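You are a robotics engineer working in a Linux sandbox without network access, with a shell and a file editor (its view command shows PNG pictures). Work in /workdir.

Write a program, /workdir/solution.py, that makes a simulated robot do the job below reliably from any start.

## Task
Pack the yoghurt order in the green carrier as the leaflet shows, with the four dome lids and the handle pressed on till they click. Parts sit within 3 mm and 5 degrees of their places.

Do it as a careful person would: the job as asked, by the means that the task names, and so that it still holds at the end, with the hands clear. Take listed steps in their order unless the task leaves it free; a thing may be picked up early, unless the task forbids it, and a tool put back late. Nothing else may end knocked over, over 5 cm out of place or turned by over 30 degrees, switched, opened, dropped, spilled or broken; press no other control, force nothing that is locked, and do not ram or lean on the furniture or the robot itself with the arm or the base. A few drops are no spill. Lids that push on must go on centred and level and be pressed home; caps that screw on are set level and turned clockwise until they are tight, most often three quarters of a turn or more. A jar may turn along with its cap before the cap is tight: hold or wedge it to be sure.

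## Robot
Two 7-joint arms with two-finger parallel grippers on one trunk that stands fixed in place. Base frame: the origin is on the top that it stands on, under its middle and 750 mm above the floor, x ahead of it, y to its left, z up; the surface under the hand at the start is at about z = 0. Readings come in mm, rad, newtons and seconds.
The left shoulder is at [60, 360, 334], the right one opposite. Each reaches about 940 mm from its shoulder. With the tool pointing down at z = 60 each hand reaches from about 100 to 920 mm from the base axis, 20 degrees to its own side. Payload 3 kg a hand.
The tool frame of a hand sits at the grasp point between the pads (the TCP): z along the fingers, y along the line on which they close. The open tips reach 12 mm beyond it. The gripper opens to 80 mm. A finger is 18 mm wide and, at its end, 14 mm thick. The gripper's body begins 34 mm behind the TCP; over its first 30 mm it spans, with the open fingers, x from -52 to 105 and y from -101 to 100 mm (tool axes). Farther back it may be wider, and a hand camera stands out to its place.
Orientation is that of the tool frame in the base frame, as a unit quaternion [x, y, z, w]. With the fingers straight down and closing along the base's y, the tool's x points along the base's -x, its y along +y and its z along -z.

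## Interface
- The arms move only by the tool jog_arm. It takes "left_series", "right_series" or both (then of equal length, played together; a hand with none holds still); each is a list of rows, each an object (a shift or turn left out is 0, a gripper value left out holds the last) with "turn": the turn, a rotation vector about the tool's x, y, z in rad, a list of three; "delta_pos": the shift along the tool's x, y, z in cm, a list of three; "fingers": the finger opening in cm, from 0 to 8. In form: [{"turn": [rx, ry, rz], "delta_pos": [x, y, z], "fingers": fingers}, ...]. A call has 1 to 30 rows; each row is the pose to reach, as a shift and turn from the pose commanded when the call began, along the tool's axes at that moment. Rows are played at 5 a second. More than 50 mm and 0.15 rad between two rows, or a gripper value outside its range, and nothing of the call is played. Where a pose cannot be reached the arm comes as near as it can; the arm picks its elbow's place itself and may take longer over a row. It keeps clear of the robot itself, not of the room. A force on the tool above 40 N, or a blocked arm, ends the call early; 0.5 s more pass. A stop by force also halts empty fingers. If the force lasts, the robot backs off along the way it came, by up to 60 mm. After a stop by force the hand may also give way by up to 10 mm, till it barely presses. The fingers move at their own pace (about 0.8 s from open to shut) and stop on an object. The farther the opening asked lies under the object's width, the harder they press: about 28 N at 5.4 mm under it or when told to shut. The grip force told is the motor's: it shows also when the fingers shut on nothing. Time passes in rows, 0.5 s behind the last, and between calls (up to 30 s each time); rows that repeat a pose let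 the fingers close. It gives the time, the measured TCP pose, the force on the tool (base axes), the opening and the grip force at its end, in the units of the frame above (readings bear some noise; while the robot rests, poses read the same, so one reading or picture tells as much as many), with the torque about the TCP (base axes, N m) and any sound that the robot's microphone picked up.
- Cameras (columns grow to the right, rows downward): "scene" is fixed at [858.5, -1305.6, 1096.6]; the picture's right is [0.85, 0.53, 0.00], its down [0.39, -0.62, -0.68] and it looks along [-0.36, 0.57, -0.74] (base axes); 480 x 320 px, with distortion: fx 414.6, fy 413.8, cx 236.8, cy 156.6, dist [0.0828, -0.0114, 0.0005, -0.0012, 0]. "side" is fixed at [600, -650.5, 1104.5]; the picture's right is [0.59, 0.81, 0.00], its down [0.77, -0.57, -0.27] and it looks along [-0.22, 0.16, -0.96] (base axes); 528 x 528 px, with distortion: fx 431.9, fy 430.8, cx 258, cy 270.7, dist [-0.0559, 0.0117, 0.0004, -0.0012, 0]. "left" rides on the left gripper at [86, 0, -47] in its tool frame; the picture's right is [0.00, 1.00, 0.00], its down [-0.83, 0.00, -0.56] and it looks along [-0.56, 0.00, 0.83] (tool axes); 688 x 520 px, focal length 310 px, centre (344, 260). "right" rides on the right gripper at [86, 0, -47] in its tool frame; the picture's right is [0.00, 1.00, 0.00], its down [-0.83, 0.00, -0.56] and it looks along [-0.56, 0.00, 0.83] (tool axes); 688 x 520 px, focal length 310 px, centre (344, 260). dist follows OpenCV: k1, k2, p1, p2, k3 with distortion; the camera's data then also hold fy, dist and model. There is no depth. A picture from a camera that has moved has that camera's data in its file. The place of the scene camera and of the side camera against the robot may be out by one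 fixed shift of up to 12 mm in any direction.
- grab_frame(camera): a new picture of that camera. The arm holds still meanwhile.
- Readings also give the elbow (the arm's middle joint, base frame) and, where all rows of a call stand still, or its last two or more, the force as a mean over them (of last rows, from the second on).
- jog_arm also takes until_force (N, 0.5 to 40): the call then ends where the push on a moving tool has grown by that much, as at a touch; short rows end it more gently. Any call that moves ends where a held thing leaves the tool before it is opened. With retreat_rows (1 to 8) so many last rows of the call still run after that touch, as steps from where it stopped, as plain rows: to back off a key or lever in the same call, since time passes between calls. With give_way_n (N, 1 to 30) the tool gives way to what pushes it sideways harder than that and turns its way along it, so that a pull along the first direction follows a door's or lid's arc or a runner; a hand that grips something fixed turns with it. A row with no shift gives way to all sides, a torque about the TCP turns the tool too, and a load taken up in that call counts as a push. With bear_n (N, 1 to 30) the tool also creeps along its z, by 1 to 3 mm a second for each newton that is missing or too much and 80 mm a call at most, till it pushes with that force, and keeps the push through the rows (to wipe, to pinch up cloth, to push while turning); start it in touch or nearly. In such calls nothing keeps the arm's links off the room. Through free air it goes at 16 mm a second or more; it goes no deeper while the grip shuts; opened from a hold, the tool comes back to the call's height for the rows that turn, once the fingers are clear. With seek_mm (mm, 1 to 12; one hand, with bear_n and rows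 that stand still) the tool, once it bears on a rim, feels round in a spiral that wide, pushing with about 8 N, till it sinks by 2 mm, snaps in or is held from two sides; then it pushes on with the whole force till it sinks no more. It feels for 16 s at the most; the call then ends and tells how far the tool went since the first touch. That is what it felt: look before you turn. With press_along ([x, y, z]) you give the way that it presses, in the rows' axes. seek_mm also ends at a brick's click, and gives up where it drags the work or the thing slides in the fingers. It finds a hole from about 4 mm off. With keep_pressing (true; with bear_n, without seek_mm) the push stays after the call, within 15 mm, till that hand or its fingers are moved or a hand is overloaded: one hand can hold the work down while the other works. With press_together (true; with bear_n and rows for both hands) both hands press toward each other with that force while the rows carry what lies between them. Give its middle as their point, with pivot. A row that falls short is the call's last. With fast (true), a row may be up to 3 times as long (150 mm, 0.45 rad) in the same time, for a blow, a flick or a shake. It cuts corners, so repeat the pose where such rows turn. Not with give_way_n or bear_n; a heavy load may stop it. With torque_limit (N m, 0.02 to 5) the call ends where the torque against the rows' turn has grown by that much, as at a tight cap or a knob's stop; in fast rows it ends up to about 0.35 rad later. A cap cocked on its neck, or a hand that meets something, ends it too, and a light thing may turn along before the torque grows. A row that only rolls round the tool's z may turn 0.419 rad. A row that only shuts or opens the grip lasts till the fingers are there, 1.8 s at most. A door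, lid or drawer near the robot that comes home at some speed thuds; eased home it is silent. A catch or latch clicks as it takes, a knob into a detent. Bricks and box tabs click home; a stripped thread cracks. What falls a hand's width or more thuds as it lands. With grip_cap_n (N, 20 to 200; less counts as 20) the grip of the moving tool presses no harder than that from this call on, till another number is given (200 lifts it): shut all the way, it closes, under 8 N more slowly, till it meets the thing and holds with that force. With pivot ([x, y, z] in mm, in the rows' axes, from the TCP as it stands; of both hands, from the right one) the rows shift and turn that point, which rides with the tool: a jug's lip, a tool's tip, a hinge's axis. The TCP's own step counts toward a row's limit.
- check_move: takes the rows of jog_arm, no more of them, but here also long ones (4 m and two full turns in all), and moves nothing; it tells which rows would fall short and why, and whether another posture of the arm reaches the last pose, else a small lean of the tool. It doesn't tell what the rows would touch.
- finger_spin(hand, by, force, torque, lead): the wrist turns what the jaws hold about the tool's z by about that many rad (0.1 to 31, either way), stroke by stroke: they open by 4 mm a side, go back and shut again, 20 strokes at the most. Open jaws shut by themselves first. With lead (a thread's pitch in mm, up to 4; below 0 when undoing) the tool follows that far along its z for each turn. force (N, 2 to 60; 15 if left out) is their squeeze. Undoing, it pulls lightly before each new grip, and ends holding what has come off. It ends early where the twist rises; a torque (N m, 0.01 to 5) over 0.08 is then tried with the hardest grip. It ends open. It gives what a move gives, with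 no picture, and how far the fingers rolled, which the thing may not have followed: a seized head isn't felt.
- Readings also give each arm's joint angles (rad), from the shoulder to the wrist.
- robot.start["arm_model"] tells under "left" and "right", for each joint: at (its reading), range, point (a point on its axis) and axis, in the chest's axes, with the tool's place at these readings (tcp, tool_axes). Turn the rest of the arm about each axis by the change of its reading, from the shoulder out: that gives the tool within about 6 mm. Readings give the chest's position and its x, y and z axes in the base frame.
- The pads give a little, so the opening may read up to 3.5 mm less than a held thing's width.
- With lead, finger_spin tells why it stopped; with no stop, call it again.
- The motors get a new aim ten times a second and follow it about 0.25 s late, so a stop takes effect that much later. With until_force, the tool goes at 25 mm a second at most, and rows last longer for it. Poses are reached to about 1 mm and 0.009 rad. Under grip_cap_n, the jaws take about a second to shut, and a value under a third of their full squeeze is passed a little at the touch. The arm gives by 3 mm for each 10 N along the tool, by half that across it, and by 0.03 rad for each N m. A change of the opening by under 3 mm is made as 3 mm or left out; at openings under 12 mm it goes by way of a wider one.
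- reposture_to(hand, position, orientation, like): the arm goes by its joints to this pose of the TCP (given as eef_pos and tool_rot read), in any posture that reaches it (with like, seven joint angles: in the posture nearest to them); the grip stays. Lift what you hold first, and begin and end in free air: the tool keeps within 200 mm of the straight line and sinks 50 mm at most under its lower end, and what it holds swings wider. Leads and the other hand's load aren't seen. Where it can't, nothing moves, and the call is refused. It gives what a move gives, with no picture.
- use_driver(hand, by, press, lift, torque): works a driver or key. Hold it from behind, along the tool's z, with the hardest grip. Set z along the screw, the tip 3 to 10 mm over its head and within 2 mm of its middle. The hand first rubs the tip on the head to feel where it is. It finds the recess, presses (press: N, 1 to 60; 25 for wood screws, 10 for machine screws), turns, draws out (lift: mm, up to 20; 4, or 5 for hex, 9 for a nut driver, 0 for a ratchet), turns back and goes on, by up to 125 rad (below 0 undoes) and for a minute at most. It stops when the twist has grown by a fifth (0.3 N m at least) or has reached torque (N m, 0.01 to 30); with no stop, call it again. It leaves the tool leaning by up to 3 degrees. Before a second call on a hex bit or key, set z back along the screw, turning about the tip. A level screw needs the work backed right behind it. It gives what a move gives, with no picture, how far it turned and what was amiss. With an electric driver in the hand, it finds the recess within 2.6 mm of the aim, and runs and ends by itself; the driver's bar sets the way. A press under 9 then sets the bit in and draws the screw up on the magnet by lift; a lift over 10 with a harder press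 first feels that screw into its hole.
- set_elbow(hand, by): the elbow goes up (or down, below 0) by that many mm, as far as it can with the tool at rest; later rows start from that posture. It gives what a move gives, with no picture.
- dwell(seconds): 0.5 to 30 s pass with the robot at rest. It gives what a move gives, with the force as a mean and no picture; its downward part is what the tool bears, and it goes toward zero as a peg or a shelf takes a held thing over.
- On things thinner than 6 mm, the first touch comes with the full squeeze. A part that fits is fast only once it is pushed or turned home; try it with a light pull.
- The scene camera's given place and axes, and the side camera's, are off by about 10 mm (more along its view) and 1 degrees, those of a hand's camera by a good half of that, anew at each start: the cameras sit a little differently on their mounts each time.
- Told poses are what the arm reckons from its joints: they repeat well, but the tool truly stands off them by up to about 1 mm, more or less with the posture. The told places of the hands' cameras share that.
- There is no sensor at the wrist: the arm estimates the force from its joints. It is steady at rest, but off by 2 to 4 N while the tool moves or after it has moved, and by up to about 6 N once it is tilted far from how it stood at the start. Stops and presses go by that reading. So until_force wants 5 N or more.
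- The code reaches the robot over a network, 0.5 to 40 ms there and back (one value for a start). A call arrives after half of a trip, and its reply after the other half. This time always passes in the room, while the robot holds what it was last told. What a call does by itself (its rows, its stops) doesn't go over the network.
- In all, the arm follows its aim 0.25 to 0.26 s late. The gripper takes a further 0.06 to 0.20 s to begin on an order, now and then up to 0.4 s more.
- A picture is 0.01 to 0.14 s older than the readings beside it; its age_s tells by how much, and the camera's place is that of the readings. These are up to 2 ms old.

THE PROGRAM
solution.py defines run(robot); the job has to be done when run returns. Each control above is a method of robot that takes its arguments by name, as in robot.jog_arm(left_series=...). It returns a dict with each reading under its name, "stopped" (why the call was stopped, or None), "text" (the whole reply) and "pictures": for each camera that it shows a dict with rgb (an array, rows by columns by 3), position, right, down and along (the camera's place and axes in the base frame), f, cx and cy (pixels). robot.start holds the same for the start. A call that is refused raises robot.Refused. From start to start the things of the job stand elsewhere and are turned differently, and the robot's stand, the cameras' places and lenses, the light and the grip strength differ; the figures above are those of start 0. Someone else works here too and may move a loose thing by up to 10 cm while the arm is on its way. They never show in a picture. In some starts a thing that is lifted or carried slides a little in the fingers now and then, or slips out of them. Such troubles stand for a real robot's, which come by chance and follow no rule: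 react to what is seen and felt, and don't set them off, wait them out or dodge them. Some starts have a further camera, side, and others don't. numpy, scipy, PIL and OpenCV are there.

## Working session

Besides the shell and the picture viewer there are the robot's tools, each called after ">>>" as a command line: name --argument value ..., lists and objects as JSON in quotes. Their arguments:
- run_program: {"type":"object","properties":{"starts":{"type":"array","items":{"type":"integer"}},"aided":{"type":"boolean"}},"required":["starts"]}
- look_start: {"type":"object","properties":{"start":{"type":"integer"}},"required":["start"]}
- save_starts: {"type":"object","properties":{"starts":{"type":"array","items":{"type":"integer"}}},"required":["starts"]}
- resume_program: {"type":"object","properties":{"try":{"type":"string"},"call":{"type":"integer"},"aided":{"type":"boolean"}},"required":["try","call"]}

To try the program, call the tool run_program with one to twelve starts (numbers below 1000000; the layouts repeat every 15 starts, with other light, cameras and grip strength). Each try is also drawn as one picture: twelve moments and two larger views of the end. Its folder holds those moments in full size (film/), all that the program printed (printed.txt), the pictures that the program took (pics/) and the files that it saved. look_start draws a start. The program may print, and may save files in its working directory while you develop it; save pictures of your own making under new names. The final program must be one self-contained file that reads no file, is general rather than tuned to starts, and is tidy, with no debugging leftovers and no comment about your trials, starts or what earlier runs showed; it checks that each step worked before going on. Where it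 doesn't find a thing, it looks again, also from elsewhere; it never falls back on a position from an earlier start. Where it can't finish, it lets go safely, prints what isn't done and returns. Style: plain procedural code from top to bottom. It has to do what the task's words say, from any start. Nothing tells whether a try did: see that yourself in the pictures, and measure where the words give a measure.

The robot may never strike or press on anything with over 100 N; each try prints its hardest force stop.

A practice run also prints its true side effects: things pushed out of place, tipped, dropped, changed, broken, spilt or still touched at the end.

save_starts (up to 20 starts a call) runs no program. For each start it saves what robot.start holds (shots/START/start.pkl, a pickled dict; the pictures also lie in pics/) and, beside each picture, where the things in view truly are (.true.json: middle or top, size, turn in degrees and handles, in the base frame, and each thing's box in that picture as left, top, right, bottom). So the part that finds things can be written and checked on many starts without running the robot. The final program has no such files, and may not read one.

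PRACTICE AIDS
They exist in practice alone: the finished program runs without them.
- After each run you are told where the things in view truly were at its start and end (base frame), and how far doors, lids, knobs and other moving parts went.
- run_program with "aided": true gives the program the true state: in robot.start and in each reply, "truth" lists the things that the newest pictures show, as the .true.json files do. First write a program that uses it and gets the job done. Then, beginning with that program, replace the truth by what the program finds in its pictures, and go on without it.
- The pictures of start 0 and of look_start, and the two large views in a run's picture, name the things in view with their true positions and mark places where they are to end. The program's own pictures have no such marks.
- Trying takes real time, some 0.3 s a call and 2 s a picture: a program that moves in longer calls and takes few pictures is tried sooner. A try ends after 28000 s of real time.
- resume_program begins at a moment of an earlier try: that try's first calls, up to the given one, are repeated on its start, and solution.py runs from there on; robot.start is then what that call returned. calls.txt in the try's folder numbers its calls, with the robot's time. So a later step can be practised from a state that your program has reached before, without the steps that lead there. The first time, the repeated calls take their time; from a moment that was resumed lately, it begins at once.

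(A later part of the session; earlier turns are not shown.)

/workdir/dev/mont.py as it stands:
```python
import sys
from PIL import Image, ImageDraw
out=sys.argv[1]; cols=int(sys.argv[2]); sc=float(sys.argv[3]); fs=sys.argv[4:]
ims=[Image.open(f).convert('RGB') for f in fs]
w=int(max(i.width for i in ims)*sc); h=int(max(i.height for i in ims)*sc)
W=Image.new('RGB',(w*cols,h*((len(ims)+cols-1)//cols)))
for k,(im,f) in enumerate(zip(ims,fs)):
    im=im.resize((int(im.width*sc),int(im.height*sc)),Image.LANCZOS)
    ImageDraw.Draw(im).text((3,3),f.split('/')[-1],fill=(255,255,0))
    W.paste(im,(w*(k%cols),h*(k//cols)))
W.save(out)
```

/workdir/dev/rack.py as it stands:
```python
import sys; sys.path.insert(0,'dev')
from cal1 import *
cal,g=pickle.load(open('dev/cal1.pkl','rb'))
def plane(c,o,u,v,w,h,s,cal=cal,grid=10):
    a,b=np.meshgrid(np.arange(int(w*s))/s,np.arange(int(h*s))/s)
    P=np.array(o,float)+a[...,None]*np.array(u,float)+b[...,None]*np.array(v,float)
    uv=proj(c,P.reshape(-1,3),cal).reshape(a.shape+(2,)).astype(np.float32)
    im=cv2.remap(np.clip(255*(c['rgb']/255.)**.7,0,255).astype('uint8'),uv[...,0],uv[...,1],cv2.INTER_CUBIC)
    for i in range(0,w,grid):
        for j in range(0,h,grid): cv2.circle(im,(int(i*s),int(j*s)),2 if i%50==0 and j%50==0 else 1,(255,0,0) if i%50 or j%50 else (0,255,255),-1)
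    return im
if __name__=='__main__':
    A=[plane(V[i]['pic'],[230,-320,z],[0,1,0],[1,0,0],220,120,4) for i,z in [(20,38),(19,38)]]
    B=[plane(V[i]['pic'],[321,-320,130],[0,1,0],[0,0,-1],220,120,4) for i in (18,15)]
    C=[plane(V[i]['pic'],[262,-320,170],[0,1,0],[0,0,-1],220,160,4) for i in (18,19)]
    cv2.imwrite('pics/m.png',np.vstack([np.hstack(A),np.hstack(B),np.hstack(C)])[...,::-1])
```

```bash
cd /workdir; sed -e 's/\["right joints allow.*//' -e 's/hardest press of base, trunk or arm so far/HP/' runs/004_start0/printed.txt | cut -c1-260 | head -135; cat > dev/pk.py <<'EOF'
import sys,pickle
from PIL import Image
for f in sys.argv[1:]: Image.fromarray(pickle.load(open(f,'rb'))['pic']['rgb']).save(f[:-4]+'.png')
EOF
cd runs/004_start0; python3 ../../dev/pk.py *.pkl; python3 ../../dev/mont.py ../../pics/m.png 3 1 handL0.png handL1.png potL.png tubL.png lidL.png spoonL.png;  python3 ../../dev/mont.py ../../pics/m2.png 3 1 potR.png honeyR.png tubR.png lidR.png spoonR.png stack1.png
```

```text
go left [500. 150. 300.] err [ 0.5 -1.   0.5] [0. 0. 0.] F [-0.5, -0.7, 1.3] gap 79.9 0.1 t 2.3 None []
go left [500.  20. 200.] err [-0.6  1.  -0.5] [-0.  0.  0.] F [-5.2, -2.8, 2.9] gap 79.9 0.0 t 6.6 None []
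travel [ 500. -250.  250.] err [-0.1  0.   0.2] [ 0.11 -0.23  0.05] q [ 0.3  -0.17 -0.06  2.49 -0.01  0.82 -2.85] dq [ 0.   -0.   -0.    0.   -0.   -0.01 -0.  ] dt 3.9 real 1.3 None [-1.0, 1.8, 0.8]
travel [ 500. -220.  250.] err [ 0.5 -0.1 -0.1] [ 0.    0.16 -0.08] q [ 0.39 -0.14 -0.08  2.46 -0.02  0.82 -1.25] dq [ 0.01  0.   -0.01 -0.   -0.    0.01  0.  ] dt 2.9 real 0.8 None [-0.8, 1.4, 0.1]
travel [ 404.2 -823.8  200. ] err [ 0.1 -0.5  0.1] [ 0.    0.23 -0.18] q [ 0.16  0.6  -1.18  2.06  0.7   0.96  1.78] dq [ 0.02  0.03 -0.03 -0.01  0.03  0.02 -0.02] dt 4.7 real 1.4 None [-0.8, 0.5, -0.7]
go right [ 404.2 -823.8   96. ] err [0.  0.2 0.3] [-0.   -0.23 -0.06] F [-0.9, 1.3, 0.7] gap 79.9 0.0 t 19.3 None []
go right [ 404.2 -823.8   56. ] err [ 0.3  0.  -0.4] [-0.   -0.11  0.28] F [-1.5, 1.4, 2.4] gap 79.9 0.0 t 20.4 None []
   pos [404.5, -823.7, 55.5] F [-1.5, 1.5, 2.4] T [-0.12, -0.12, -0.01] gap 53.4 16.7 stop None [] 
go right [ 404.2 -823.8  200. ] err [-0.2  0.5  0.2] [ 0.01  0.34 -0.29] F [1.7, 2.1, -0.6] gap 53.4 16.8 t 24.1 None []
   pos [404.0, -823.3, 200.2] F [1.7, 2.1, -0.6] T [-0.22, 0.11, -0.08] gap 53.4 16.8 stop None [] 
travel [ 500. -150.  270.] err [-0.5 -0.2 -0.1] [-0.01 -0.34 -0.06] q [ 0.45 -0.1  -0.01  2.36 -0.    0.88 -2.66] dq [ 0.04 -0.   -0.04  0.   -0.01 -0.01  0.01] dt 6.6 real 3.1 None [-2.5, -0.5, 0.6]
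travel [ 408.5 -408.   200. ] err [0.6 0.7 0.4] [-0.23  0.   -0.18] q [-0.12 -0.37 -0.02  2.85 -0.01  0.66 -3.23] dq [ 0.03  0.   -0.03 -0.   -0.02  0.    0.02] dt 2.4 real 1.1 None [-0.8, 2.2, 1.1]
go right [ 408.5 -408.   100. ] err [-0.7  0.3 -0.3] [0.35 0.11 0.17] F [-2.7, 2.1, 0.4] gap 53.4 17.1 t 35.0 None []
go right [ 408.5 -408.   100. ] err [-0.1 -0.4  0.5] [-0.12 -0.23  0.17] F [-2.3, 2.2, -0.9] gap 53.4 16.3 t 35.7 None []
   pos [408.4, -408.4, 100.5] F [-2.3, 2.2, -0.9] T [-0.28, -0.25, -0.04] gap 53.4 16.3 stop None [] 
go right [ 408.5 -408.    50. ] err [ 0.3 -0.5  9.3] [-0.12 -0.23 -0.29] F [-3.0, 0.7, 1.6] gap 53.0 16.7 t 39.3 stopped in row 16 (right hand): the force on the tool changed by as much as was asked; the commanded pose now lies on the row's line, as far along 
   pos [408.8, -408.5, 59.3] F [-3.0, 0.7, 1.6] T [-0.06, -0.19, 0.18] gap 53.0 16.7 stop stopped in row 16 (right hand): the force on the tool changed by as much as was asked; the commanded pose now lies on the row's line, as far along as the tool got ["stopp
   pos [408.9, -408.5, 59.3] F [-2.5, 0.5, 1.0] T [-0.09, -0.2, 0.18] gap 53.0 16.4 stop None [] ['pictures']
   pos [408.9, -408.6, 59.2] F [-1.8, 0.7, -0.1] T [-0.01, -0.19, 0.0] gap 75.1 0.0 stop None [] 
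go right [ 408.5 -408.   200. ] err [-0.6  1.6  0.5] [-0.46  0.01  0.05] F [-0.8, 1.0, 2.1] gap 75.1 0.0 t 43.1 None []
travel [ 524.1 -350.4  200. ] err [ 0.1  0.2 -0.1] [-0.34  0.12 -0.06] q [-0.08 -0.04  0.1   2.5   0.01  0.68 -3.09] dq [ 0.09  0.   -0.09 -0.   -0.01  0.    0.01] dt 1.5 real 0.4 None [-1.0, 1.7, 0.0]
go right [ 524.1 -350.4   85. ] err [0.8 0.2 0.1] [ 0.57 -0.12 -0.06] F [-2.3, 1.2, 0.6] gap 50.3 0.0 t 45.7 None []
go right [ 524.1 -350.4   45. ] err [-0.7  0.7  0.3] [-0.11  0.    0.05] F [-0.9, 1.1, 1.0] gap 50.3 0.0 t 46.8 None []
   pos [523.4, -349.7, 45.3] F [-1.0, 1.0, 1.0] T [0.01, -0.24, -0.05] gap 33.3 19.1 stop None [] 
go right [ 524.1 -350.4  200. ] err [-0.1  0.2 -0.5] [-0.11  0.    0.05] F [-0.3, 1.3, 0.0] gap 33.3 18.2 t 49.6 None []
   pos [524.0, -350.2, 199.5] F [-0.3, 1.3, 0.0] T [-0.06, 0.06, 0.0] gap 33.3 18.2 stop None [] 
travel [ 500. -150.  270.] err [0.1 0.1 0.2] [-0.11  0.    0.05] q [ 0.45 -0.1  -0.01  2.36 -0.    0.88 -2.66] dq [-0.02 -0.    0.02 -0.   -0.    0.   -0.  ] dt 1.5 real 1.0 None [-2.0, 1.0, -0.1]
travel [ 464.2 -453.3  200. ] err [-0.1 -0.2 -0.3] [-0.12 -0.11  0.05] q [-0.21 -0.18 -0.02  2.66 -0.01  0.66 -3.33] dq [ 0.03 -0.   -0.03  0.   -0.01 -0.    0.01] dt 2.0 real 1.0 None [-0.7, 2.8, -0.5]
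go right [ 464.2 -453.3   85. ] err [-0.1  0.7  0.9] [-0.12 -0.11  0.05] F [-0.5, 2.1, 0.3] gap 33.3 18.7 t 54.2 None []
go right [ 464.2 -453.3   85. ] err [ 0.3 -0.1 -0.5] [0.35 0.22 0.05] F [-1.1, 1.7, 0.5] gap 33.3 18.7 t 54.9 None []
   pos [464.5, -453.4, 84.5] F [-1.1, 1.7, 0.5] T [-0.18, -0.01, -0.03] gap 33.3 18.7 stop None [] 
go right [ 464.2 -453.3   40. ] err [-0.5 -0.7 17.4] [0.35 0.22 0.05] F [-1.9, 0.9, 1.7] gap 33.3 18.6 t 57.5 stopped in row 11 (right hand): the force on the tool changed by as much as was asked; the commanded pose now lies on the row's line, as far along as 
   pos [463.7, -454.0, 57.4] F [-1.9, 0.9, 1.7] T [-0.09, -0.2, 0.08] gap 33.3 18.6 stop stopped in row 11 (right hand): the force on the tool changed by as much as was asked; the commanded pose now lies on the row's line, as far along as the tool got ["stoppe
   pos [463.7, -453.8, 57.4] F [-1.9, 1.1, 1.5] T [-0.09, -0.19, 0.08] gap 33.3 19.2 stop None [] ['pictures']
   pos [463.6, -453.7, 57.3] F [-1.9, 1.1, 1.6] T [-0.05, -0.24, 0.02] gap 48.3 0.0 stop None [] 
go right [ 464.2 -453.3  200. ] err [ 0.7  0.4 -0.1] [-0.11  0.23 -0.06] F [-1.6, 1.3, 0.7] gap 48.3 0.0 t 61.0 None []
travel [ 421.4 -270.8  200. ] err [-0.1  0.7  0.3] [-0.12 -0.23 -0.18] q [ 0.21 -0.3   0.03  2.79  0.01  0.66 -2.88] dq [ 0.   -0.   -0.    0.   -0.01 -0.    0.01] dt 1.3 real 0.6 None [-0.3, 2.0, -0.2]
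go right [ 421.4 -270.8   65. ] err [-0.9 -0.7 -0.4] [-0.11  0.23  0.28] F [0.2, 2.7, 1.9] gap 75.1 0.1 t 63.6 None []
go right [ 421.4 -270.8   25. ] err [ 0.6  0.  -0.3] [ 0.23 -0.23 -0.06] F [-0.8, 2.3, -0.7] gap 75.1 0.0 t 64.7 None []
   pos [421.9, -270.8, 25.4] F [-0.6, 2.0, -0.1] T [-0.12, -0.11, 0.16] gap 55.4 17.1 stop None [] 
go right [ 421.4 -270.8  200. ] err [ 0.   0.1 -0.5] [ 0.01  0.46 -0.06] F [-0.2, -0.1, -0.6] gap 55.4 16.4 t 68.3 None []
   pos [421.4, -270.7, 199.5] F [-0.2, -0.1, -0.6] T [0.04, 0.07, 0.06] gap 55.4 16.4 stop None [] 
travel [ 500. -150.  270.] err [0.6 0.1 0.2] [ 0.23 -0.    0.28] q [ 0.45 -0.1  -0.01  2.36 -0.    0.88 -2.66] dq [-0.01 -0.    0.01 -0.    0.   -0.   -0.01] dt 1.5 real 0.7 None [-1.1, 1.2, 0.8]
travel [ 408.5 -408.   200. ] err [0.4 0.7 0.4] [ 0.    0.   -0.06] q [-0.12 -0.37 -0.02  2.85 -0.01  0.66 -3.23] dq [ 0.04  0.   -0.04 -0.   -0.02  0.    0.02] dt 2.4 real 0.9 None [-1.8, 2.5, 0.4]
go right [ 408.5 -408.   100. ] err [-0.3 -0.2  0.3] [-0.   -0.11 -0.18] F [-1.3, 0.3, 1.0] gap 54.7 14.1 t 73.3 None []
go right [ 408.5 -408.   100. ] err [-0.6  0.  -0.7] [-0.   -0.11  0.4 ] F [-2.2, 0.8, 0.9] gap 54.7 14.7 t 74.7 None []
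   pos [407.9, -408.0, 99.3] F [-2.2, 0.8, 0.9] T [-0.05, -0.29, 0.06] gap 54.7 14.7 stop None [] 
go right [ 408.5 -408.    70. ] err [ 0.3 -0.6 14.3] [-0.   -0.11  0.05] F [-1.5, 0.4, 1.4] gap 54.7 14.8 t 76.7 stopped in row 7 (right hand): the force on the tool changed by as much as was asked; the commanded pose now lies on the row's line, as far along a
   pos [408.8, -408.6, 84.3] F [-1.5, 0.4, 1.4] T [0.0, -0.13, 0.18] gap 54.7 14.8 stop stopped in row 7 (right hand): the force on the tool changed by as much as was asked; the commanded pose now lies on the row's line, as far along as the tool got ["stopped 
   pos [408.7, -408.6, 84.3] F [-1.3, 0.1, 1.6] T [-0.03, -0.12, 0.17] gap 54.7 14.7 stop None [] ['pictures']
   pos [408.7, -408.6, 84.2] F [-1.6, 0.3, 1.2] T [0.0, -0.12, 0.16] gap 64.6 0.1 stop None [] 
go right [ 408.5 -408.   200. ] err [0.1 0.  0.5] [0.12 0.34 0.05] F [-0.3, 2.2, 0.1] gap 64.6 0.0 t 79.9 None []
travel [ 455.5 -598.   200. ] err [ 0.3 -0.4  0.1] [ 0.23 -0.12  0.05] q [ 0.88 -0.29 -1.44  2.49 -0.44  0.74 -3.33] dq [ 0.01 -0.01 -0.01 -0.   -0.01  0.    0.  ] dt 2.9 real 0.8 None [-0.5, 2.7, -0.2]
go right [ 455.5 -598.    62. ] err [-0.6 -0.3 -0.3] [-0.23 -0.11  0.05] F [-0.3, -0.4, 0.9] gap 79.6 0.1 t 84.1 None []
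go right [ 455.5 -598.    22. ] err [-0.3 -0.4  1.7] [0.35 0.34 0.17] F [-1.3, -1.0, 4.1] gap 79.6 0.0 t 85.2 None []
   pos [455.3, -597.7, 22.3] F [0.0, 0.1, 0.4] T [0.02, 0.03, 0.05] gap 53.7 14.8 stop None [] 
go right [ 455.5 -598.   200. ] err [ 0.6 -0.3 -0.4] [ 0.12  0.23 -0.06] F [0.5, 1.8, 1.3] gap 53.7 14.7 t 88.5 None []
   pos [456.1, -598.3, 199.6] F [0.5, 1.8, 1.3] T [-0.17, 0.05, -0.04] gap 53.7 14.7 stop None [] 
travel [ 500. -150.  270.] err [-0.2  0.4  0.1] [-0.   -0.11  0.05] q [ 0.92 -0.11 -0.47  2.36 -0.07  0.89 -2.61] dq [ 0.04 -0.   -0.04  0.   -0.01 -0.    0.01] dt 2.4 real 1.7 None [-0.3, 0.5, 0.6]
travel [ 408.5 -408.   200. ] err [ 0.  -0.5 -0.2] [-0.11  0.23 -0.06] q [ 0.32 -0.42 -0.51  2.84 -0.31  0.69 -3.02] dq [ 0.01  0.   -0.01 -0.   -0.01  0.    0.  ] dt 1.9 real 1.1 None [-1.0, 1.7, 2.2]
go right [ 408.5 -408.   115. ] err [0.1 1.  0.6] [ 0.23 -0.23 -0.06] F [-0.8, 2.3, 0.7] gap 53.7 15.0 t 93.7 None []
go right [ 408.5 -408.   115. ] err [0.4 0.  0.1] [-0.11  0.23 -0.06] F [-1.9, 0.5, -0.1] gap 53.7 15.1 t 94.4 None []
   pos [408.9, -408.0, 115.1] F [-1.9, 0.5, -0.1] T [-0.09, -0.31, 0.1] gap 53.7 15.1 stop None [] 
go right [ 408.5 -408.    70. ] err [ 0.2 -0.5 23.9] [0.   0.11 0.05] F [-0.6, 1.5, 2.4] gap 61.5 17.4 t 96.8 stopped in row 9 (right hand): the force on the tool changed by as much as was asked; the commanded pose now lies on the row's line, as far along as t
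   pos [408.7, -408.5, 93.9] F [-0.6, 1.5, 2.4] T [-0.05, -0.03, 0.07] gap 61.5 17.4 stop stopped in row 9 (right hand): the force on the tool changed by as much as was asked; the commanded pose now lies on the row's line, as far along as the tool got ["stoppe
   pos [408.7, -408.5, 93.8] F [-0.6, 1.7, 1.7] T [-0.07, -0.04, 0.06] gap 61.5 17.2 stop None [] ['pictures']
go right [ 408.7 -408.5   83.8] err [-0.5  0.3  0.3] [-0.11  0.12  0.05] F [-1.1, 1.6, 1.1] gap 61.5 17.9 t 100.3 None []
   pos [408.2, -408.2, 84.1] F [-1.1, 1.6, 1.1] T [-0.05, 0.01, 0.04] gap 61.5 17.9 stop None [] 
go right [ 408.2 -408.2   74.1] err [0.9 0.9 9.1] [ 0.22 -0.46  0.17] F [-1.7, 2.2, 3.1] gap 61.5 18.0 t 102.2 stopped in row 7 (right hand): the force on the tool changed by as much as was asked; the commanded pose now lies on the row's line, as far along as 
   pos [409.1, -407.3, 83.2] F [-1.7, 2.2, 3.1] T [0.08, -0.16, 0.05] gap 61.5 18.0 stop stopped in row 7 (right hand): the force on the tool changed by as much as was asked; the commanded pose now lies on the row's line, as far along as the tool got ["stopped
go right [ 409.1 -407.3   73.2] err [-0.7 -0.4  8.2] [ 0.22 -0.46 -0.06] F [-0.9, 1.4, 1.7] gap 61.5 17.6 t 104.2 stopped in row 8 (right hand): the force on the tool changed by as much as was asked; the commanded pose now lies on the row's line, as far along 
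   pos [408.4, -407.7, 81.4] F [-0.9, 1.4, 1.7] T [0.0, -0.2, -0.01] gap 61.5 17.6 stop stopped in row 8 (right hand): the force on the tool changed by as much as was asked; the commanded pose now lies on the row's line, as far along as the tool got ['heard: s
go right [ 408.4 -407.7   71.4] err [ 0.8 -0.6  9. ] [-0.34  0.24  0.17] F [-3.2, 2.4, 2.1] gap 61.5 18.0 t 106.8 stopped in row 10 (right hand): the force on the tool changed by as much as was asked; the commanded pose now lies on the row's line, as far along
   pos [409.2, -408.3, 80.4] F [-3.2, 2.4, 2.1] T [-0.02, -0.36, 0.02] gap 61.5 18.0 stop stopped in row 10 (right hand): the force on the tool changed by as much as was asked; the commanded pose now lies on the row's line, as far along as the tool got ["stopp
   pos [408.3, -408.9, 80.3] F [-3.3, 1.8, 0.7] T [-0.03, -0.34, 0.02] gap 74.5 0.0 stop None [] 
go right [ 408. -408.  200.] err [ 0.6  0.1 -0.5] [0.01 0.34 0.05] F [-0.6, 1.1, 0.1] gap 74.5 0.0 t 109.1 None []
travel [ 480. -400.  160.] err [-0.8 -0.4 -0.4] [0.   0.23 0.05] q [ 0.39 -0.06 -0.49  2.65 -0.05  0.54 -3.16] dq [-0.01  0.    0.01 -0.   -0.    0.   -0.  ] dt 2.0 real 0.5 None [-2.9, 1.3, 1.3]
travel [ 450. -280.  130.] err [-0.7 -0.4  0.1] [0.09 0.2  0.29] q [ 1.91 -0.42 -1.71  2.55 -0.8   0.92 -3.33] dq [-0.01 -0.03  0.01 -0.   -0.03  0.02  0.01] dt 3.2 real 0.9 None [0.3, 2.4, -0.4]
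go right [ 450. -280.  220.] err [ 0.9  1.  -0.3] [0. 0. 0.] F [-0.2, 1.8, 0.2] gap 74.5 0.0 t 116.0 None []
travel [ 320.  -184.6  200. ] err [ 0.7  0.1 -0.1] [-0.2   0.05  0.06] q [ 1.46 -0.78 -1.02  2.86 -0.73  0.98 -1.99] dq [-0.02  0.03  0.03 -0.    0.04 -0.02 -0.03] dt 2.5 real 0.7 None [-1.7, 0.8, 0.3]
go right [ 320.  -184.6  134. ] err [-0.5  0.9  0.1] [0.03 0.04 0.05] F [-0.7, 0.4, 1.0] gap 38.8 0.0 t 119.7 None []
go right [ 320.  -184.6   94. ] err [-0.5 -0.6 -0.1] [-0.09  0.05 -0.06] F [-0.8, 0.6, -0.4] gap 31.6 0.1 t 121.6 None []
   pos [319.5, -185.2, 93.9] F [-0.8, 0.6, -0.2] T [-0.07, -0.11, 0.18] gap 22.8 16.8 stop None [] 
go right [ 320.  -184.6  200. ] err [ 0.5  0.5 -0.4] [-0.09  0.05 -0.06] F [-1.2, 1.7, 0.2] gap 22.8 16.4 t 125.4 None []
   pos [320.5, -184.1, 199.6] F [-1.2, 1.7, 0.2] T [-0.11, -0.09, 0.08] gap 22.8 16.4 stop None [] 
travel [ 500. -150.  270.] err [ 0.2  0.7 -0.3] [ 0.14  0.16 -0.18] q [ 1.45 -0.12 -1.    2.3  -0.07  0.99 -2.61] dq [-0.05  0.01  0.05 -0.    0.02  0.   -0.01] dt 1.8 real 0.9 None [-0.9, -0.1, -0.8]
travel [ 500. -150.  270.] err [ 0.2  0.7 -0.4] [-0.06 -0.1   0.4 ] q [ 1.18 -0.16 -0.75  2.39 -0.04  0.84 -1.11] dq [ 0.  0.  0.  0. -0. -0. -0.] dt 2.8 real 1.4 None [-1.5, 2.0, -0.4]
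travel [ 464.  -508.2  200. ] err [-0.2  0.3 -0.3] [-0.21  0.16 -0.28] q [ 0.39 -0.13 -0.74  2.54 -0.16  0.78 -3.33] dq [-0.01  0.    0.01 -0.   -0.    0.    0.01] dt 3.7 real 1.8 None [-0.4, 3.0, 1.6]
go right [ 464.  -508.2  130. ] err [0.6 1.  0.4] [ 0.15 -0.19  0.16] F [-1.9, 2.7, -0.2] gap 22.8 17.2 t 134.6 None []
go right [ 464.  -508.2  130. ] err [-0.1 -0.3 -0.4] [ 0.15 -0.19  0.16] F [-1.2, 2.4, -0.5] gap 22.8 17.0 t 135.3 None []
   pos [463.9, -508.5, 129.6] F [-1.2, 2.4, -0.5] T [-0.26, -0.18, 0.01] gap 22.8 17.0 stop None [] 
go right [ 464.  -508.2   90. ] err [ 0.4 -0.7 33.1] [ 0.15 -0.19  0.16] F [-0.5, 2.0, 2.2] gap 22.8 16.6 t 136.7 stopped in row 4 (right hand): the force on the tool changed by as much as was asked; the commanded pose now lies on the row's line, as far along 
   pos [464.4, -508.9, 123.1] F [-0.5, 2.0, 2.2] T [-0.09, -0.08, 0.14] gap 22.8 16.6 stop stopped in row 4 (right hand): the force on the tool changed by as much as was asked; the commanded pose now lies on the row's line, as far along as the tool got ["stopp
   pos [464.4, -508.9, 123.1] F [-0.6, 1.8, 1.9] T [-0.08, -0.07, 0.14] gap 22.8 16.7 stop None [] ['pictures']
   pos [464.3, -508.9, 123.0] F [-0.1, 1.3, 0.8] T [-0.06, 0.05, 0.1] gap 32.0 0.1 stop None [] 
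go right [ 464.  -508.2  200. ] err [-0.3  0.3  0.9] [-0.08 -0.07  0.17] F [1.2, 0.7, -0.4] gap 32.0 0.0 t 140.2 None []
travel [ 260.  -209.6  200. ] err [ 63.   17.3 115.9] [14.26 -3.92 45.21] q [-0.28 -1.49  1.19  3.03  1.18  1.54 -1.75] dq [ 0.25  0.6  -0.74 -0.21 -0.54 -0.33 -0.6 ] dt 3.8 real 1.0 stopped (right hand): the arm was blocked (upper arm on something outside); t
go right [ 260.  -209.6  180. ] err [ 62.5  12.7 106.8] [11.71 -2.8  35.45] F [-2.3, 1.1, 0.6] gap 28.9 0.1 t 146.1 stopped in row 3 (right hand): the arm was blocked (upper arm on something outside); the commanded pose is now the measured one []
go right [ 260.  -209.6  140. ] err [52.4  7.6 94.3] [ 7.68 -1.14 23.19] F [-0.2, 0.8, -0.3] gap 28.9 0.1 t 149.1 stopped in row 6 (right hand): the arm was blocked (upper arm on something outside); the commanded pose is now the measured one []
   pos [312.4, -201.9, 234.3] F [-0.1, 0.9, -0.3] T [0.08, -0.04, 0.09] gap 0.0 18.4 stop None ['HP: 122 N', 'stops so far: 3'] 
go right [ 260.  -209.6  200. ] err [38.3  4.  22.8] [ 5.86 -0.65 16.52] F [-1.8, 2.7, 0.4] gap 0.0 18.3 t 152.1 stopped in row 3 (right hand): the arm was blocked (upper arm on something outside); the commanded pose is now the measured one []
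   pos [298.3, -205.6, 222.8] F [-1.8, 2.7, 0.4] T [-0.22, -0.23, 0.07] gap 0.0 18.3 stop stopped in row 3 (right hand): the arm was blocked (upper arm on something outside); the commanded pose is now the measured one ['the right upper arm leant on something, 
travel [ 500. -220.  300.] err [-0.1  0.7  0.2] [-0.11  0.12  0.05] q [ 0.05 -0.23  0.25  2.4   0.07  0.96 -2.85] dq [ 0.02  0.   -0.02 -0.   -0.01  0.    0.  ] dt 2.2 real 0.6 None [-1.2, 2.3, 0.2]
travel [ 500. -220.  300.] err [-0.3  0.4 -0.5] [0.08 0.08 0.  ] q [ 0.13 -0.22  0.17  2.4   0.05  0.96 -1.3 ] dq [-0.06 -0.    0.06  0.    0.02  0.   -0.01] dt 2.8 real 0.8 None [0.3, 2.6, 1.2]
travel [ 363.3 -452.7  200. ] err [-0.1  0.5 -0.2] [-0.   -0.32  0.14] q [-0.31 -0.5   0.02  2.95  0.01  0.69 -1.87] dq [ 0.03 -0.   -0.03  0.   -0.02 -0.01  0.02] dt 1.6 real 0.5 None [-0.5, 2.9, 2.1]
go right [ 363.3 -452.7  135. ] err [-0.2 -0.1  0.1] [ 0.    0.32 -0.02] F [0.3, 1.9, 0.5] gap 0.0 18.4 t 164.4 None []
   pos [363.1, -452.8, 135.1] F [0.3, 1.9, 0.5] T [-0.33, 0.08, 0.02] gap 0.0 18.4 stop None ['HP: 122 N', 'stops so far: 4'] 
go right [ 363.1 -452.8  125.1] err [-0.2 -0.2  0.6] [ 0.    0.32 -0.02] F [-1.1, 0.6, 1.1] gap 0.0 18.2 t 166.9 None []
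   pos [362.9, -453.0, 125.7] F [-1.1, 0.6, 1.1] T [-0.09, -0.01, -0.01] gap 0.0 18.2 stop None ['HP: 122 N', 'stops so far: 4'] 
go right [ 362.9 -453.   115.7] err [ 0.4  0.1 -0.7] [-0.08 -0.08 -0.02] F [-0.4, 1.0, 1.5] gap 0.0 18.2 t 169.4 None []
   pos [363.3, -452.9, 115.0] F [-0.4, 1.0, 1.5] T [-0.1, -0.21, 0.02] gap 0.0 18.2 stop None ['HP: 122 N', 'stops so far: 4'] 
go right [ 363.3 -452.9  105. ] err [0.1 0.  0.4] [-0.08 -0.08 -0.02] F [-0.3, 1.9, 0.8] gap 0.0 18.0 t 171.9 None []
   pos [363.4, -452.9, 105.4] F [-0.3, 1.9, 0.8] T [-0.2, -0.06, 0.14] gap 0.0 18.0 stop None ['HP: 122 N', 'stops so far: 4'] 
go right [ 363.4 -452.9   95.4] err [-0.3 -0.2  0.1] [-0.08 -0.08 -0.02] F [1.2, -0.1, 0.1] gap 0.0 18.3 t 174.4 None []
   pos [363.1, -453.1, 95.5] F [1.2, -0.1, 0.1] T [0.02, 0.07, -0.03] gap 0.0 18.3 stop None ['HP: 122 N', 'stops so far: 4'] 
   pos [363.1, -453.1, 95.5] F [1.1, -0.1, 0.1] T [0.03, 0.05, -0.02] gap 29.9 0.1 stop None ['HP: 122 N', 'stops so far: 4'] 
go right [ 363.3 -452.7  220. ] err [-0.3 -0.8 -0.2] [ 0.16 -0.16 -0.02] F [-1.4, 0.5, -1.0] gap 29.9 0.0 t 176.8 None []
travel [ 480. -400.  220.] err [ 0.1 -0.4 -0.2] [0.12 0.23 0.05] q [-0.13 -0.2   0.04  2.62  0.01  0.72 -3.21] dq [ 0.06  0.   -0.06 -0.   -0.02  0.01  0.01] dt 2.6 real 0.7 None [-0.8, 2.0, 1.0]
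```

View /workdir/pics/m.png

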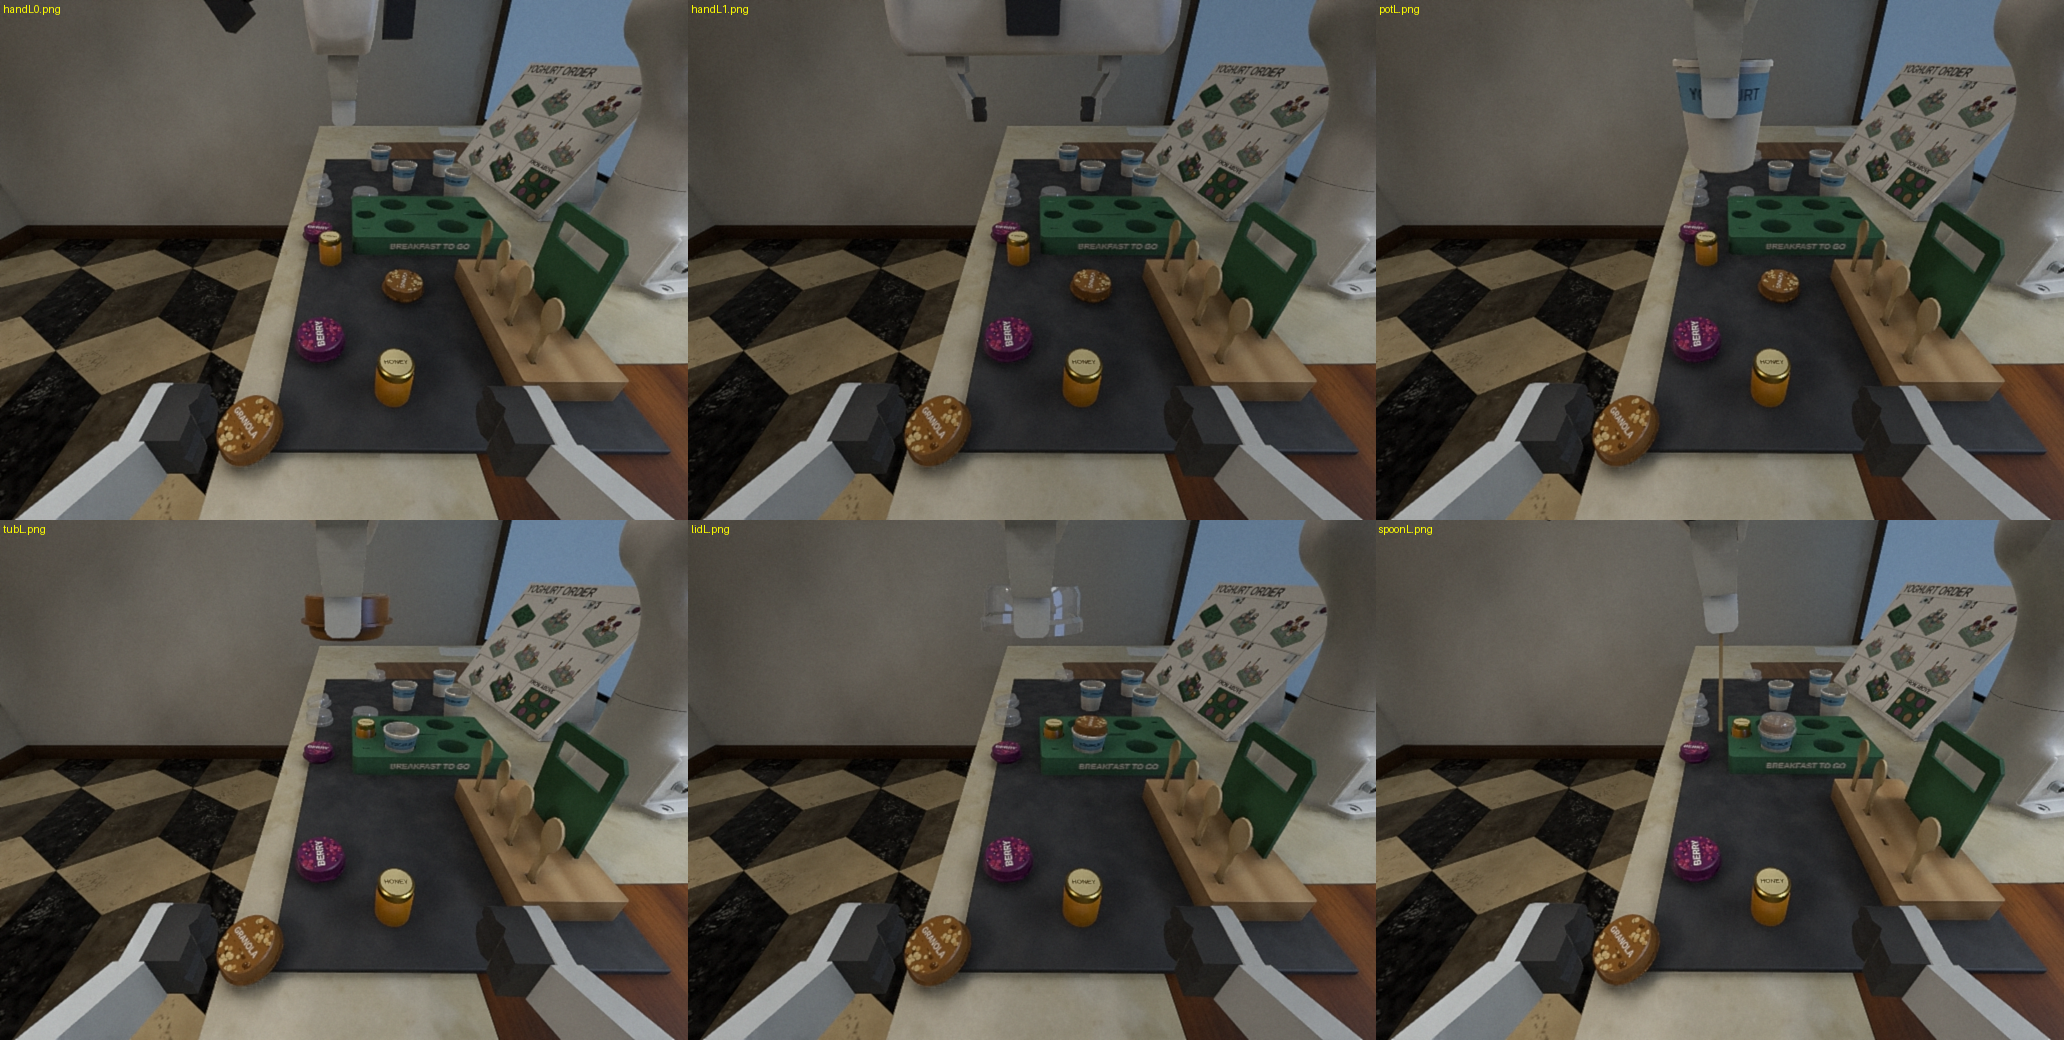

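View /workdir/pics/m2.png

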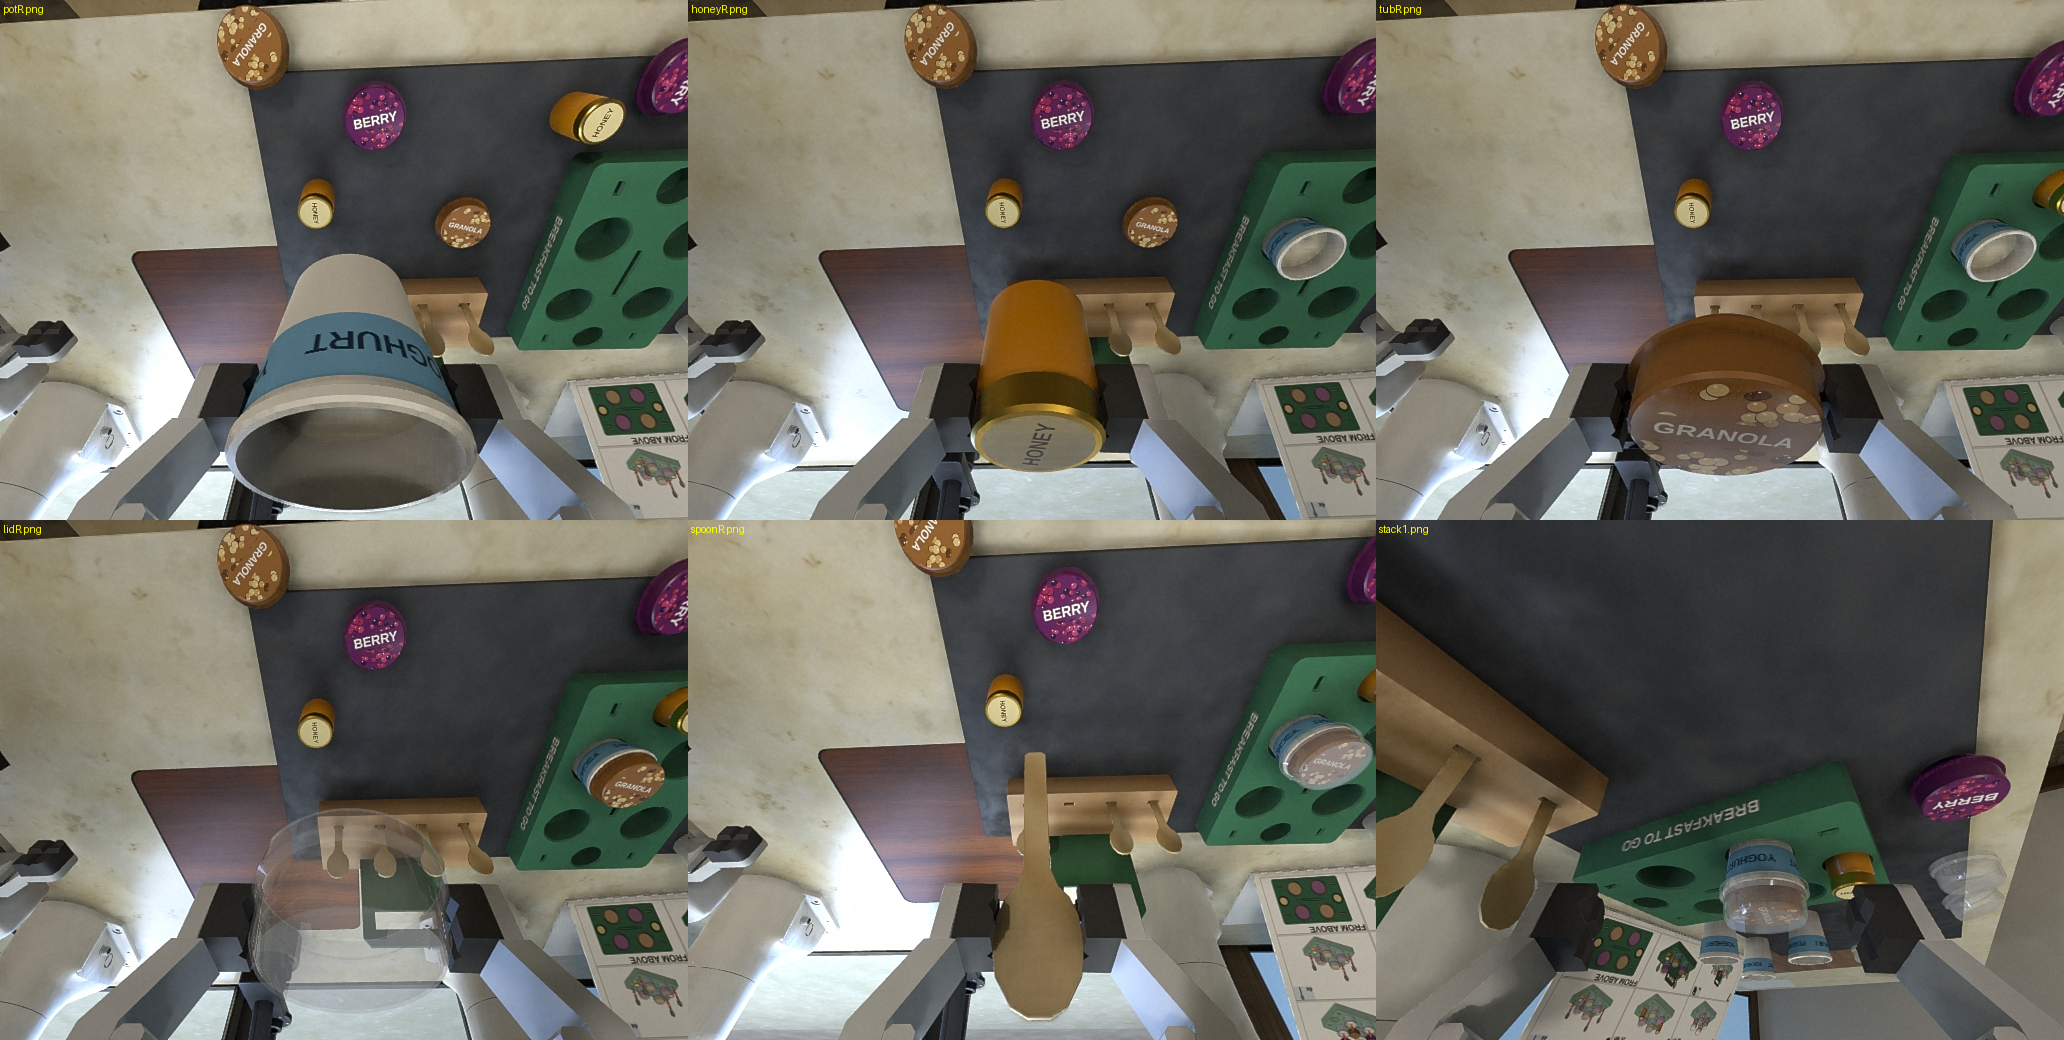

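```bash
cd /workdir; grep -n -E "heard|leant" runs/004_start0/printed.txt | cut -c1-700 | head -5; cd runs/004_start0; ls film; python3 ../../dev/mont.py ../../pics/m.png 2 1.5 film/09* film/10* end.png stack0.png
```

```text
72:   pos [408.4, -407.7, 81.4] F [-0.9, 1.4, 1.7] T [0.0, -0.2, -0.01] gap 61.5 17.6 stop stopped in row 8 (right hand): the force on the tool changed by as much as was asked; the commanded pose now lies on the row's line, as far along as the tool got ['heard: snap', "stopped in row 8 (right hand): the force on the tool changed by as much as was asked; the commanded pose now lies on the row's line, as far along as the tool got"] ["right joints allow a turn about the tool's z of", 'heard', 'stopped in row 8 (right hand)', 'pictures']
102:   pos [298.3, -205.6, 222.8] F [-1.8, 2.7, 0.4] T [-0.22, -0.23, 0.07] gap 0.0 18.3 stop stopped in row 3 (right hand): the arm was blocked (upper arm on something outside); the commanded pose is now the measured one ['the right upper arm leant on something, up to 57 N', 'hardest press of base, trunk or arm so far: 122 N', 'stops so far: 4', 'stopped in row 3 (right hand): the arm was blocked (upper arm on something outside); the commanded pose is now the measured one'] ["right joints allow a turn about the tool's z of", 'the right upper arm leant on something, up to 57 N', 'hardest press of base, trunk or arm so far', 'stops so far', 'stopped in row 3 (right hand)', 'pictures']
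00_0s.png
01_13s.png
02_39s.png
03_50s.png
04_61s.png
05_78s.png
06_88s.png
07_107s.png
08_122s.png
09_138s.png
10_164s.png
11_179s.png
```

View /workdir/pics/m.png

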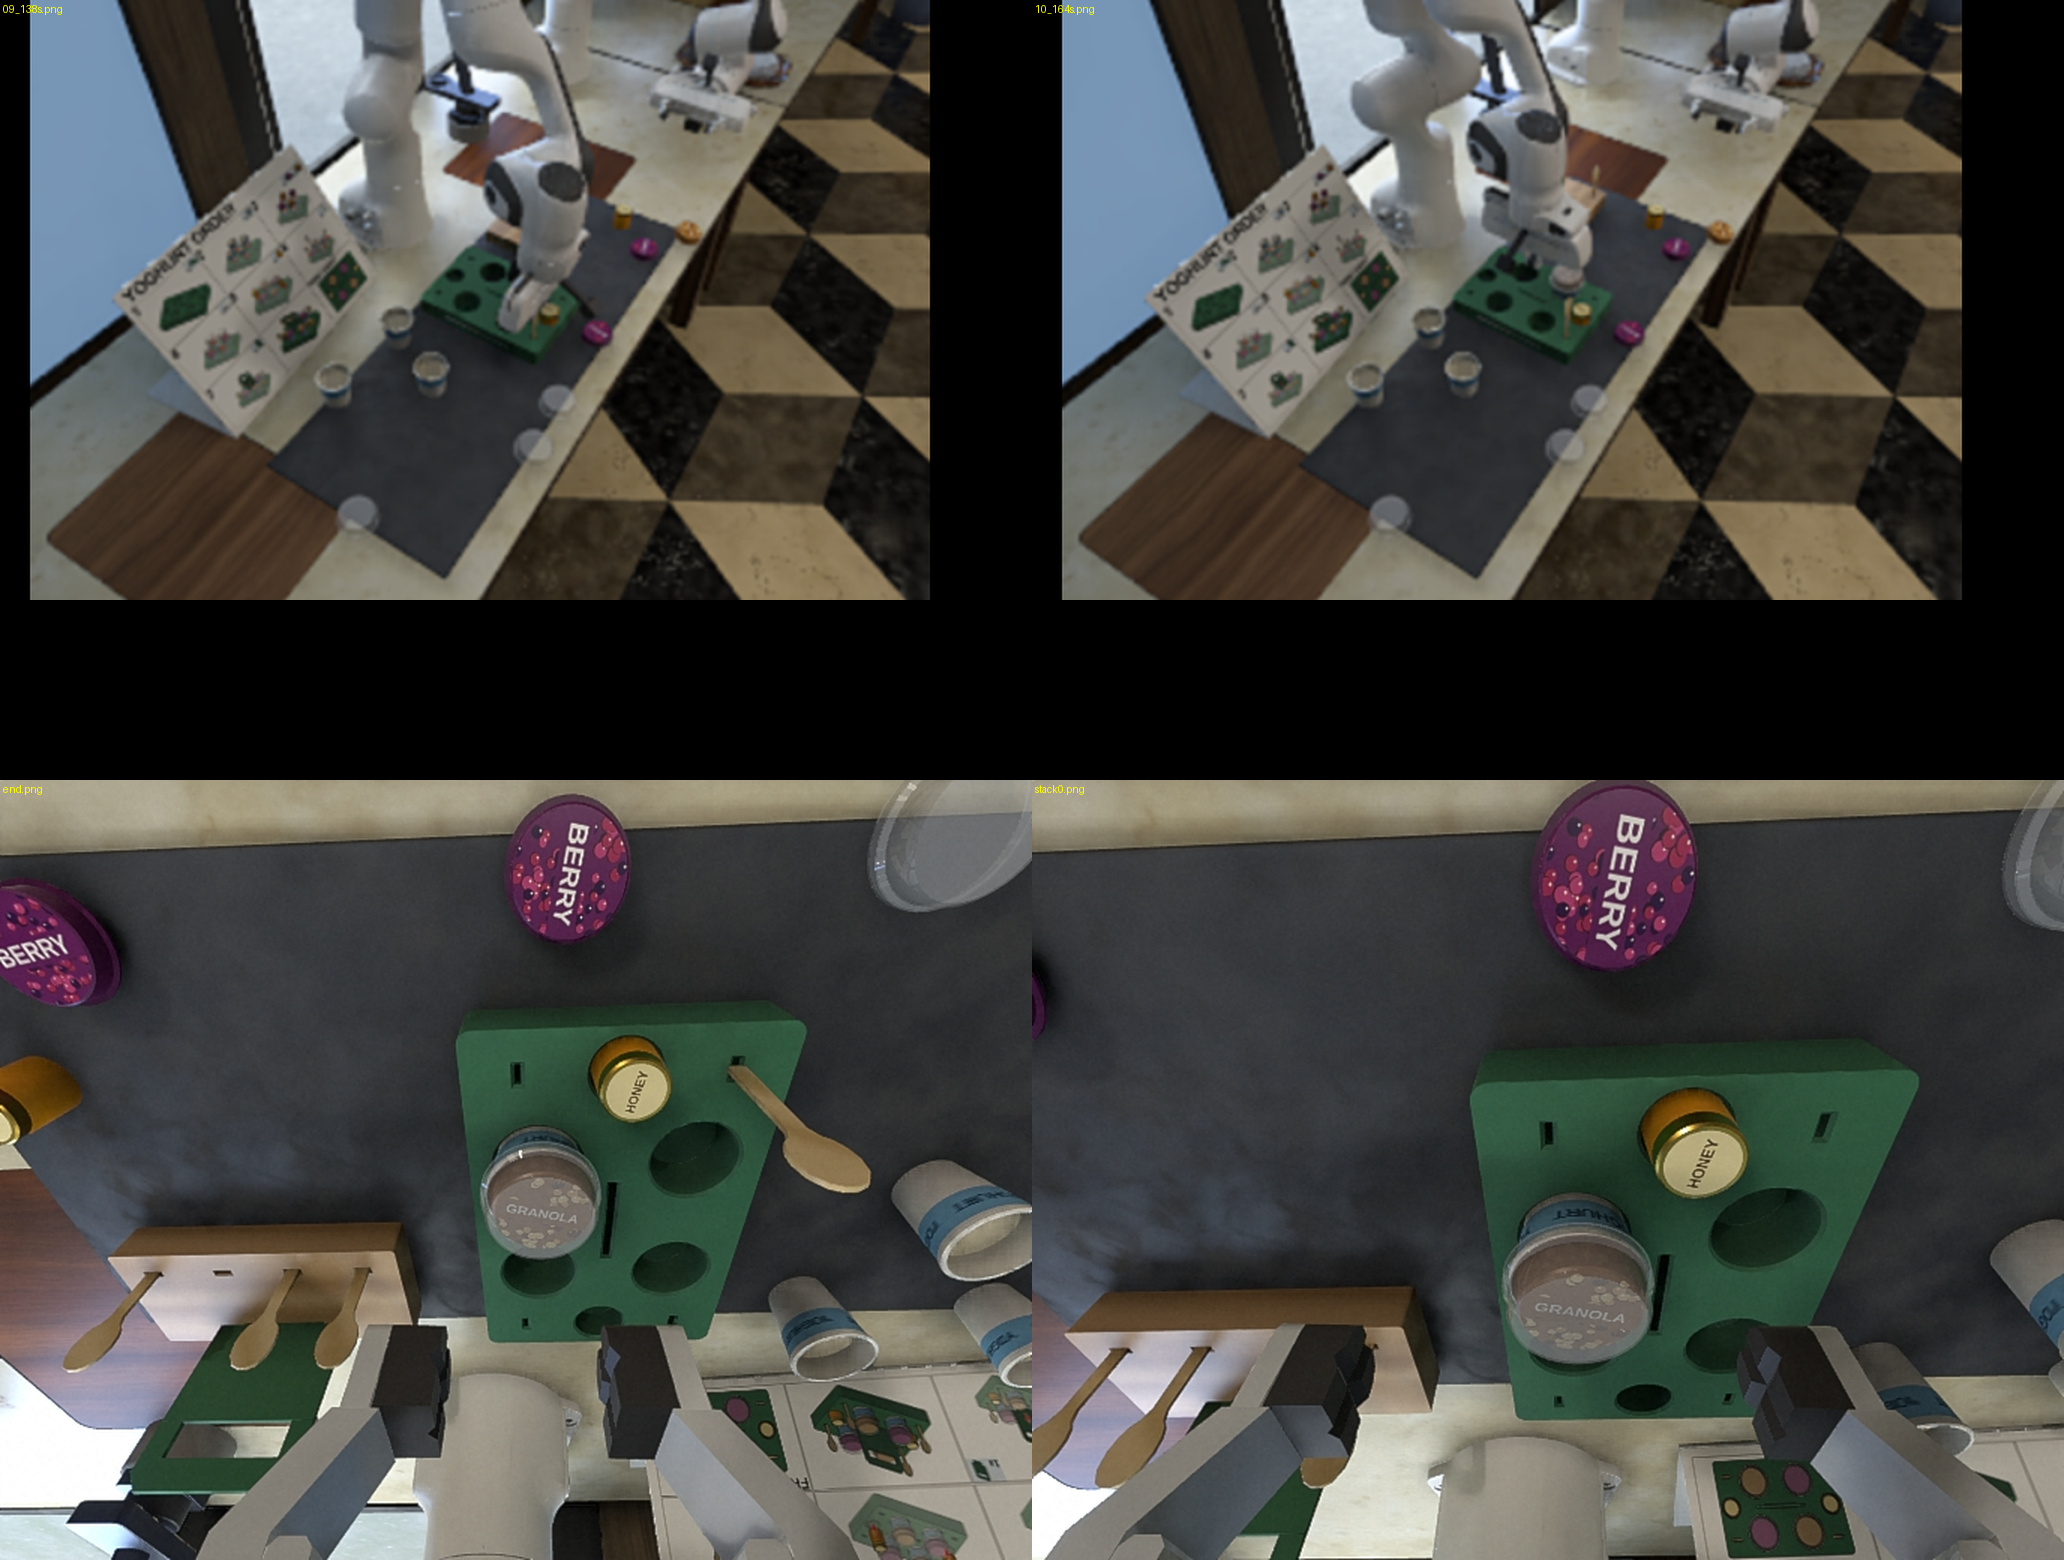

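```bash
cd /workdir; cat > dev/side.py <<'EOF'
import sys; sys.path.insert(0,'dev')
from rack import *
def load(n):
    d=pickle.load(open(f'runs/004_start0/{n}.pkl','rb'));c=d['pic'];c['R']=np.array([c['right'],c['down'],c['along']]);return c,np.array(d['r']['right_eef_pos'])
out=[]
for n in ['potL','tubL','lidL']:
    c,p=load(n);out.append(plane(c,p+[40,0,30],[-1,0,0],[0,0,-1],80,80,8,np.zeros(10),5))
A=np.hstack(out);out=[]
for n,dy in [('handL0',0),('handL1',0)]:
    c,p=load(n);out.append(plane(c,p+[120,dy,100],[-1,0,0],[0,0,-1],240,120,4,np.zeros(10),10))
cv2.imwrite('pics/m.png',np.vstack([A,np.hstack(out)])[...,::-1])
EOF
python3 dev/side.py
```

```text
(no output)
```

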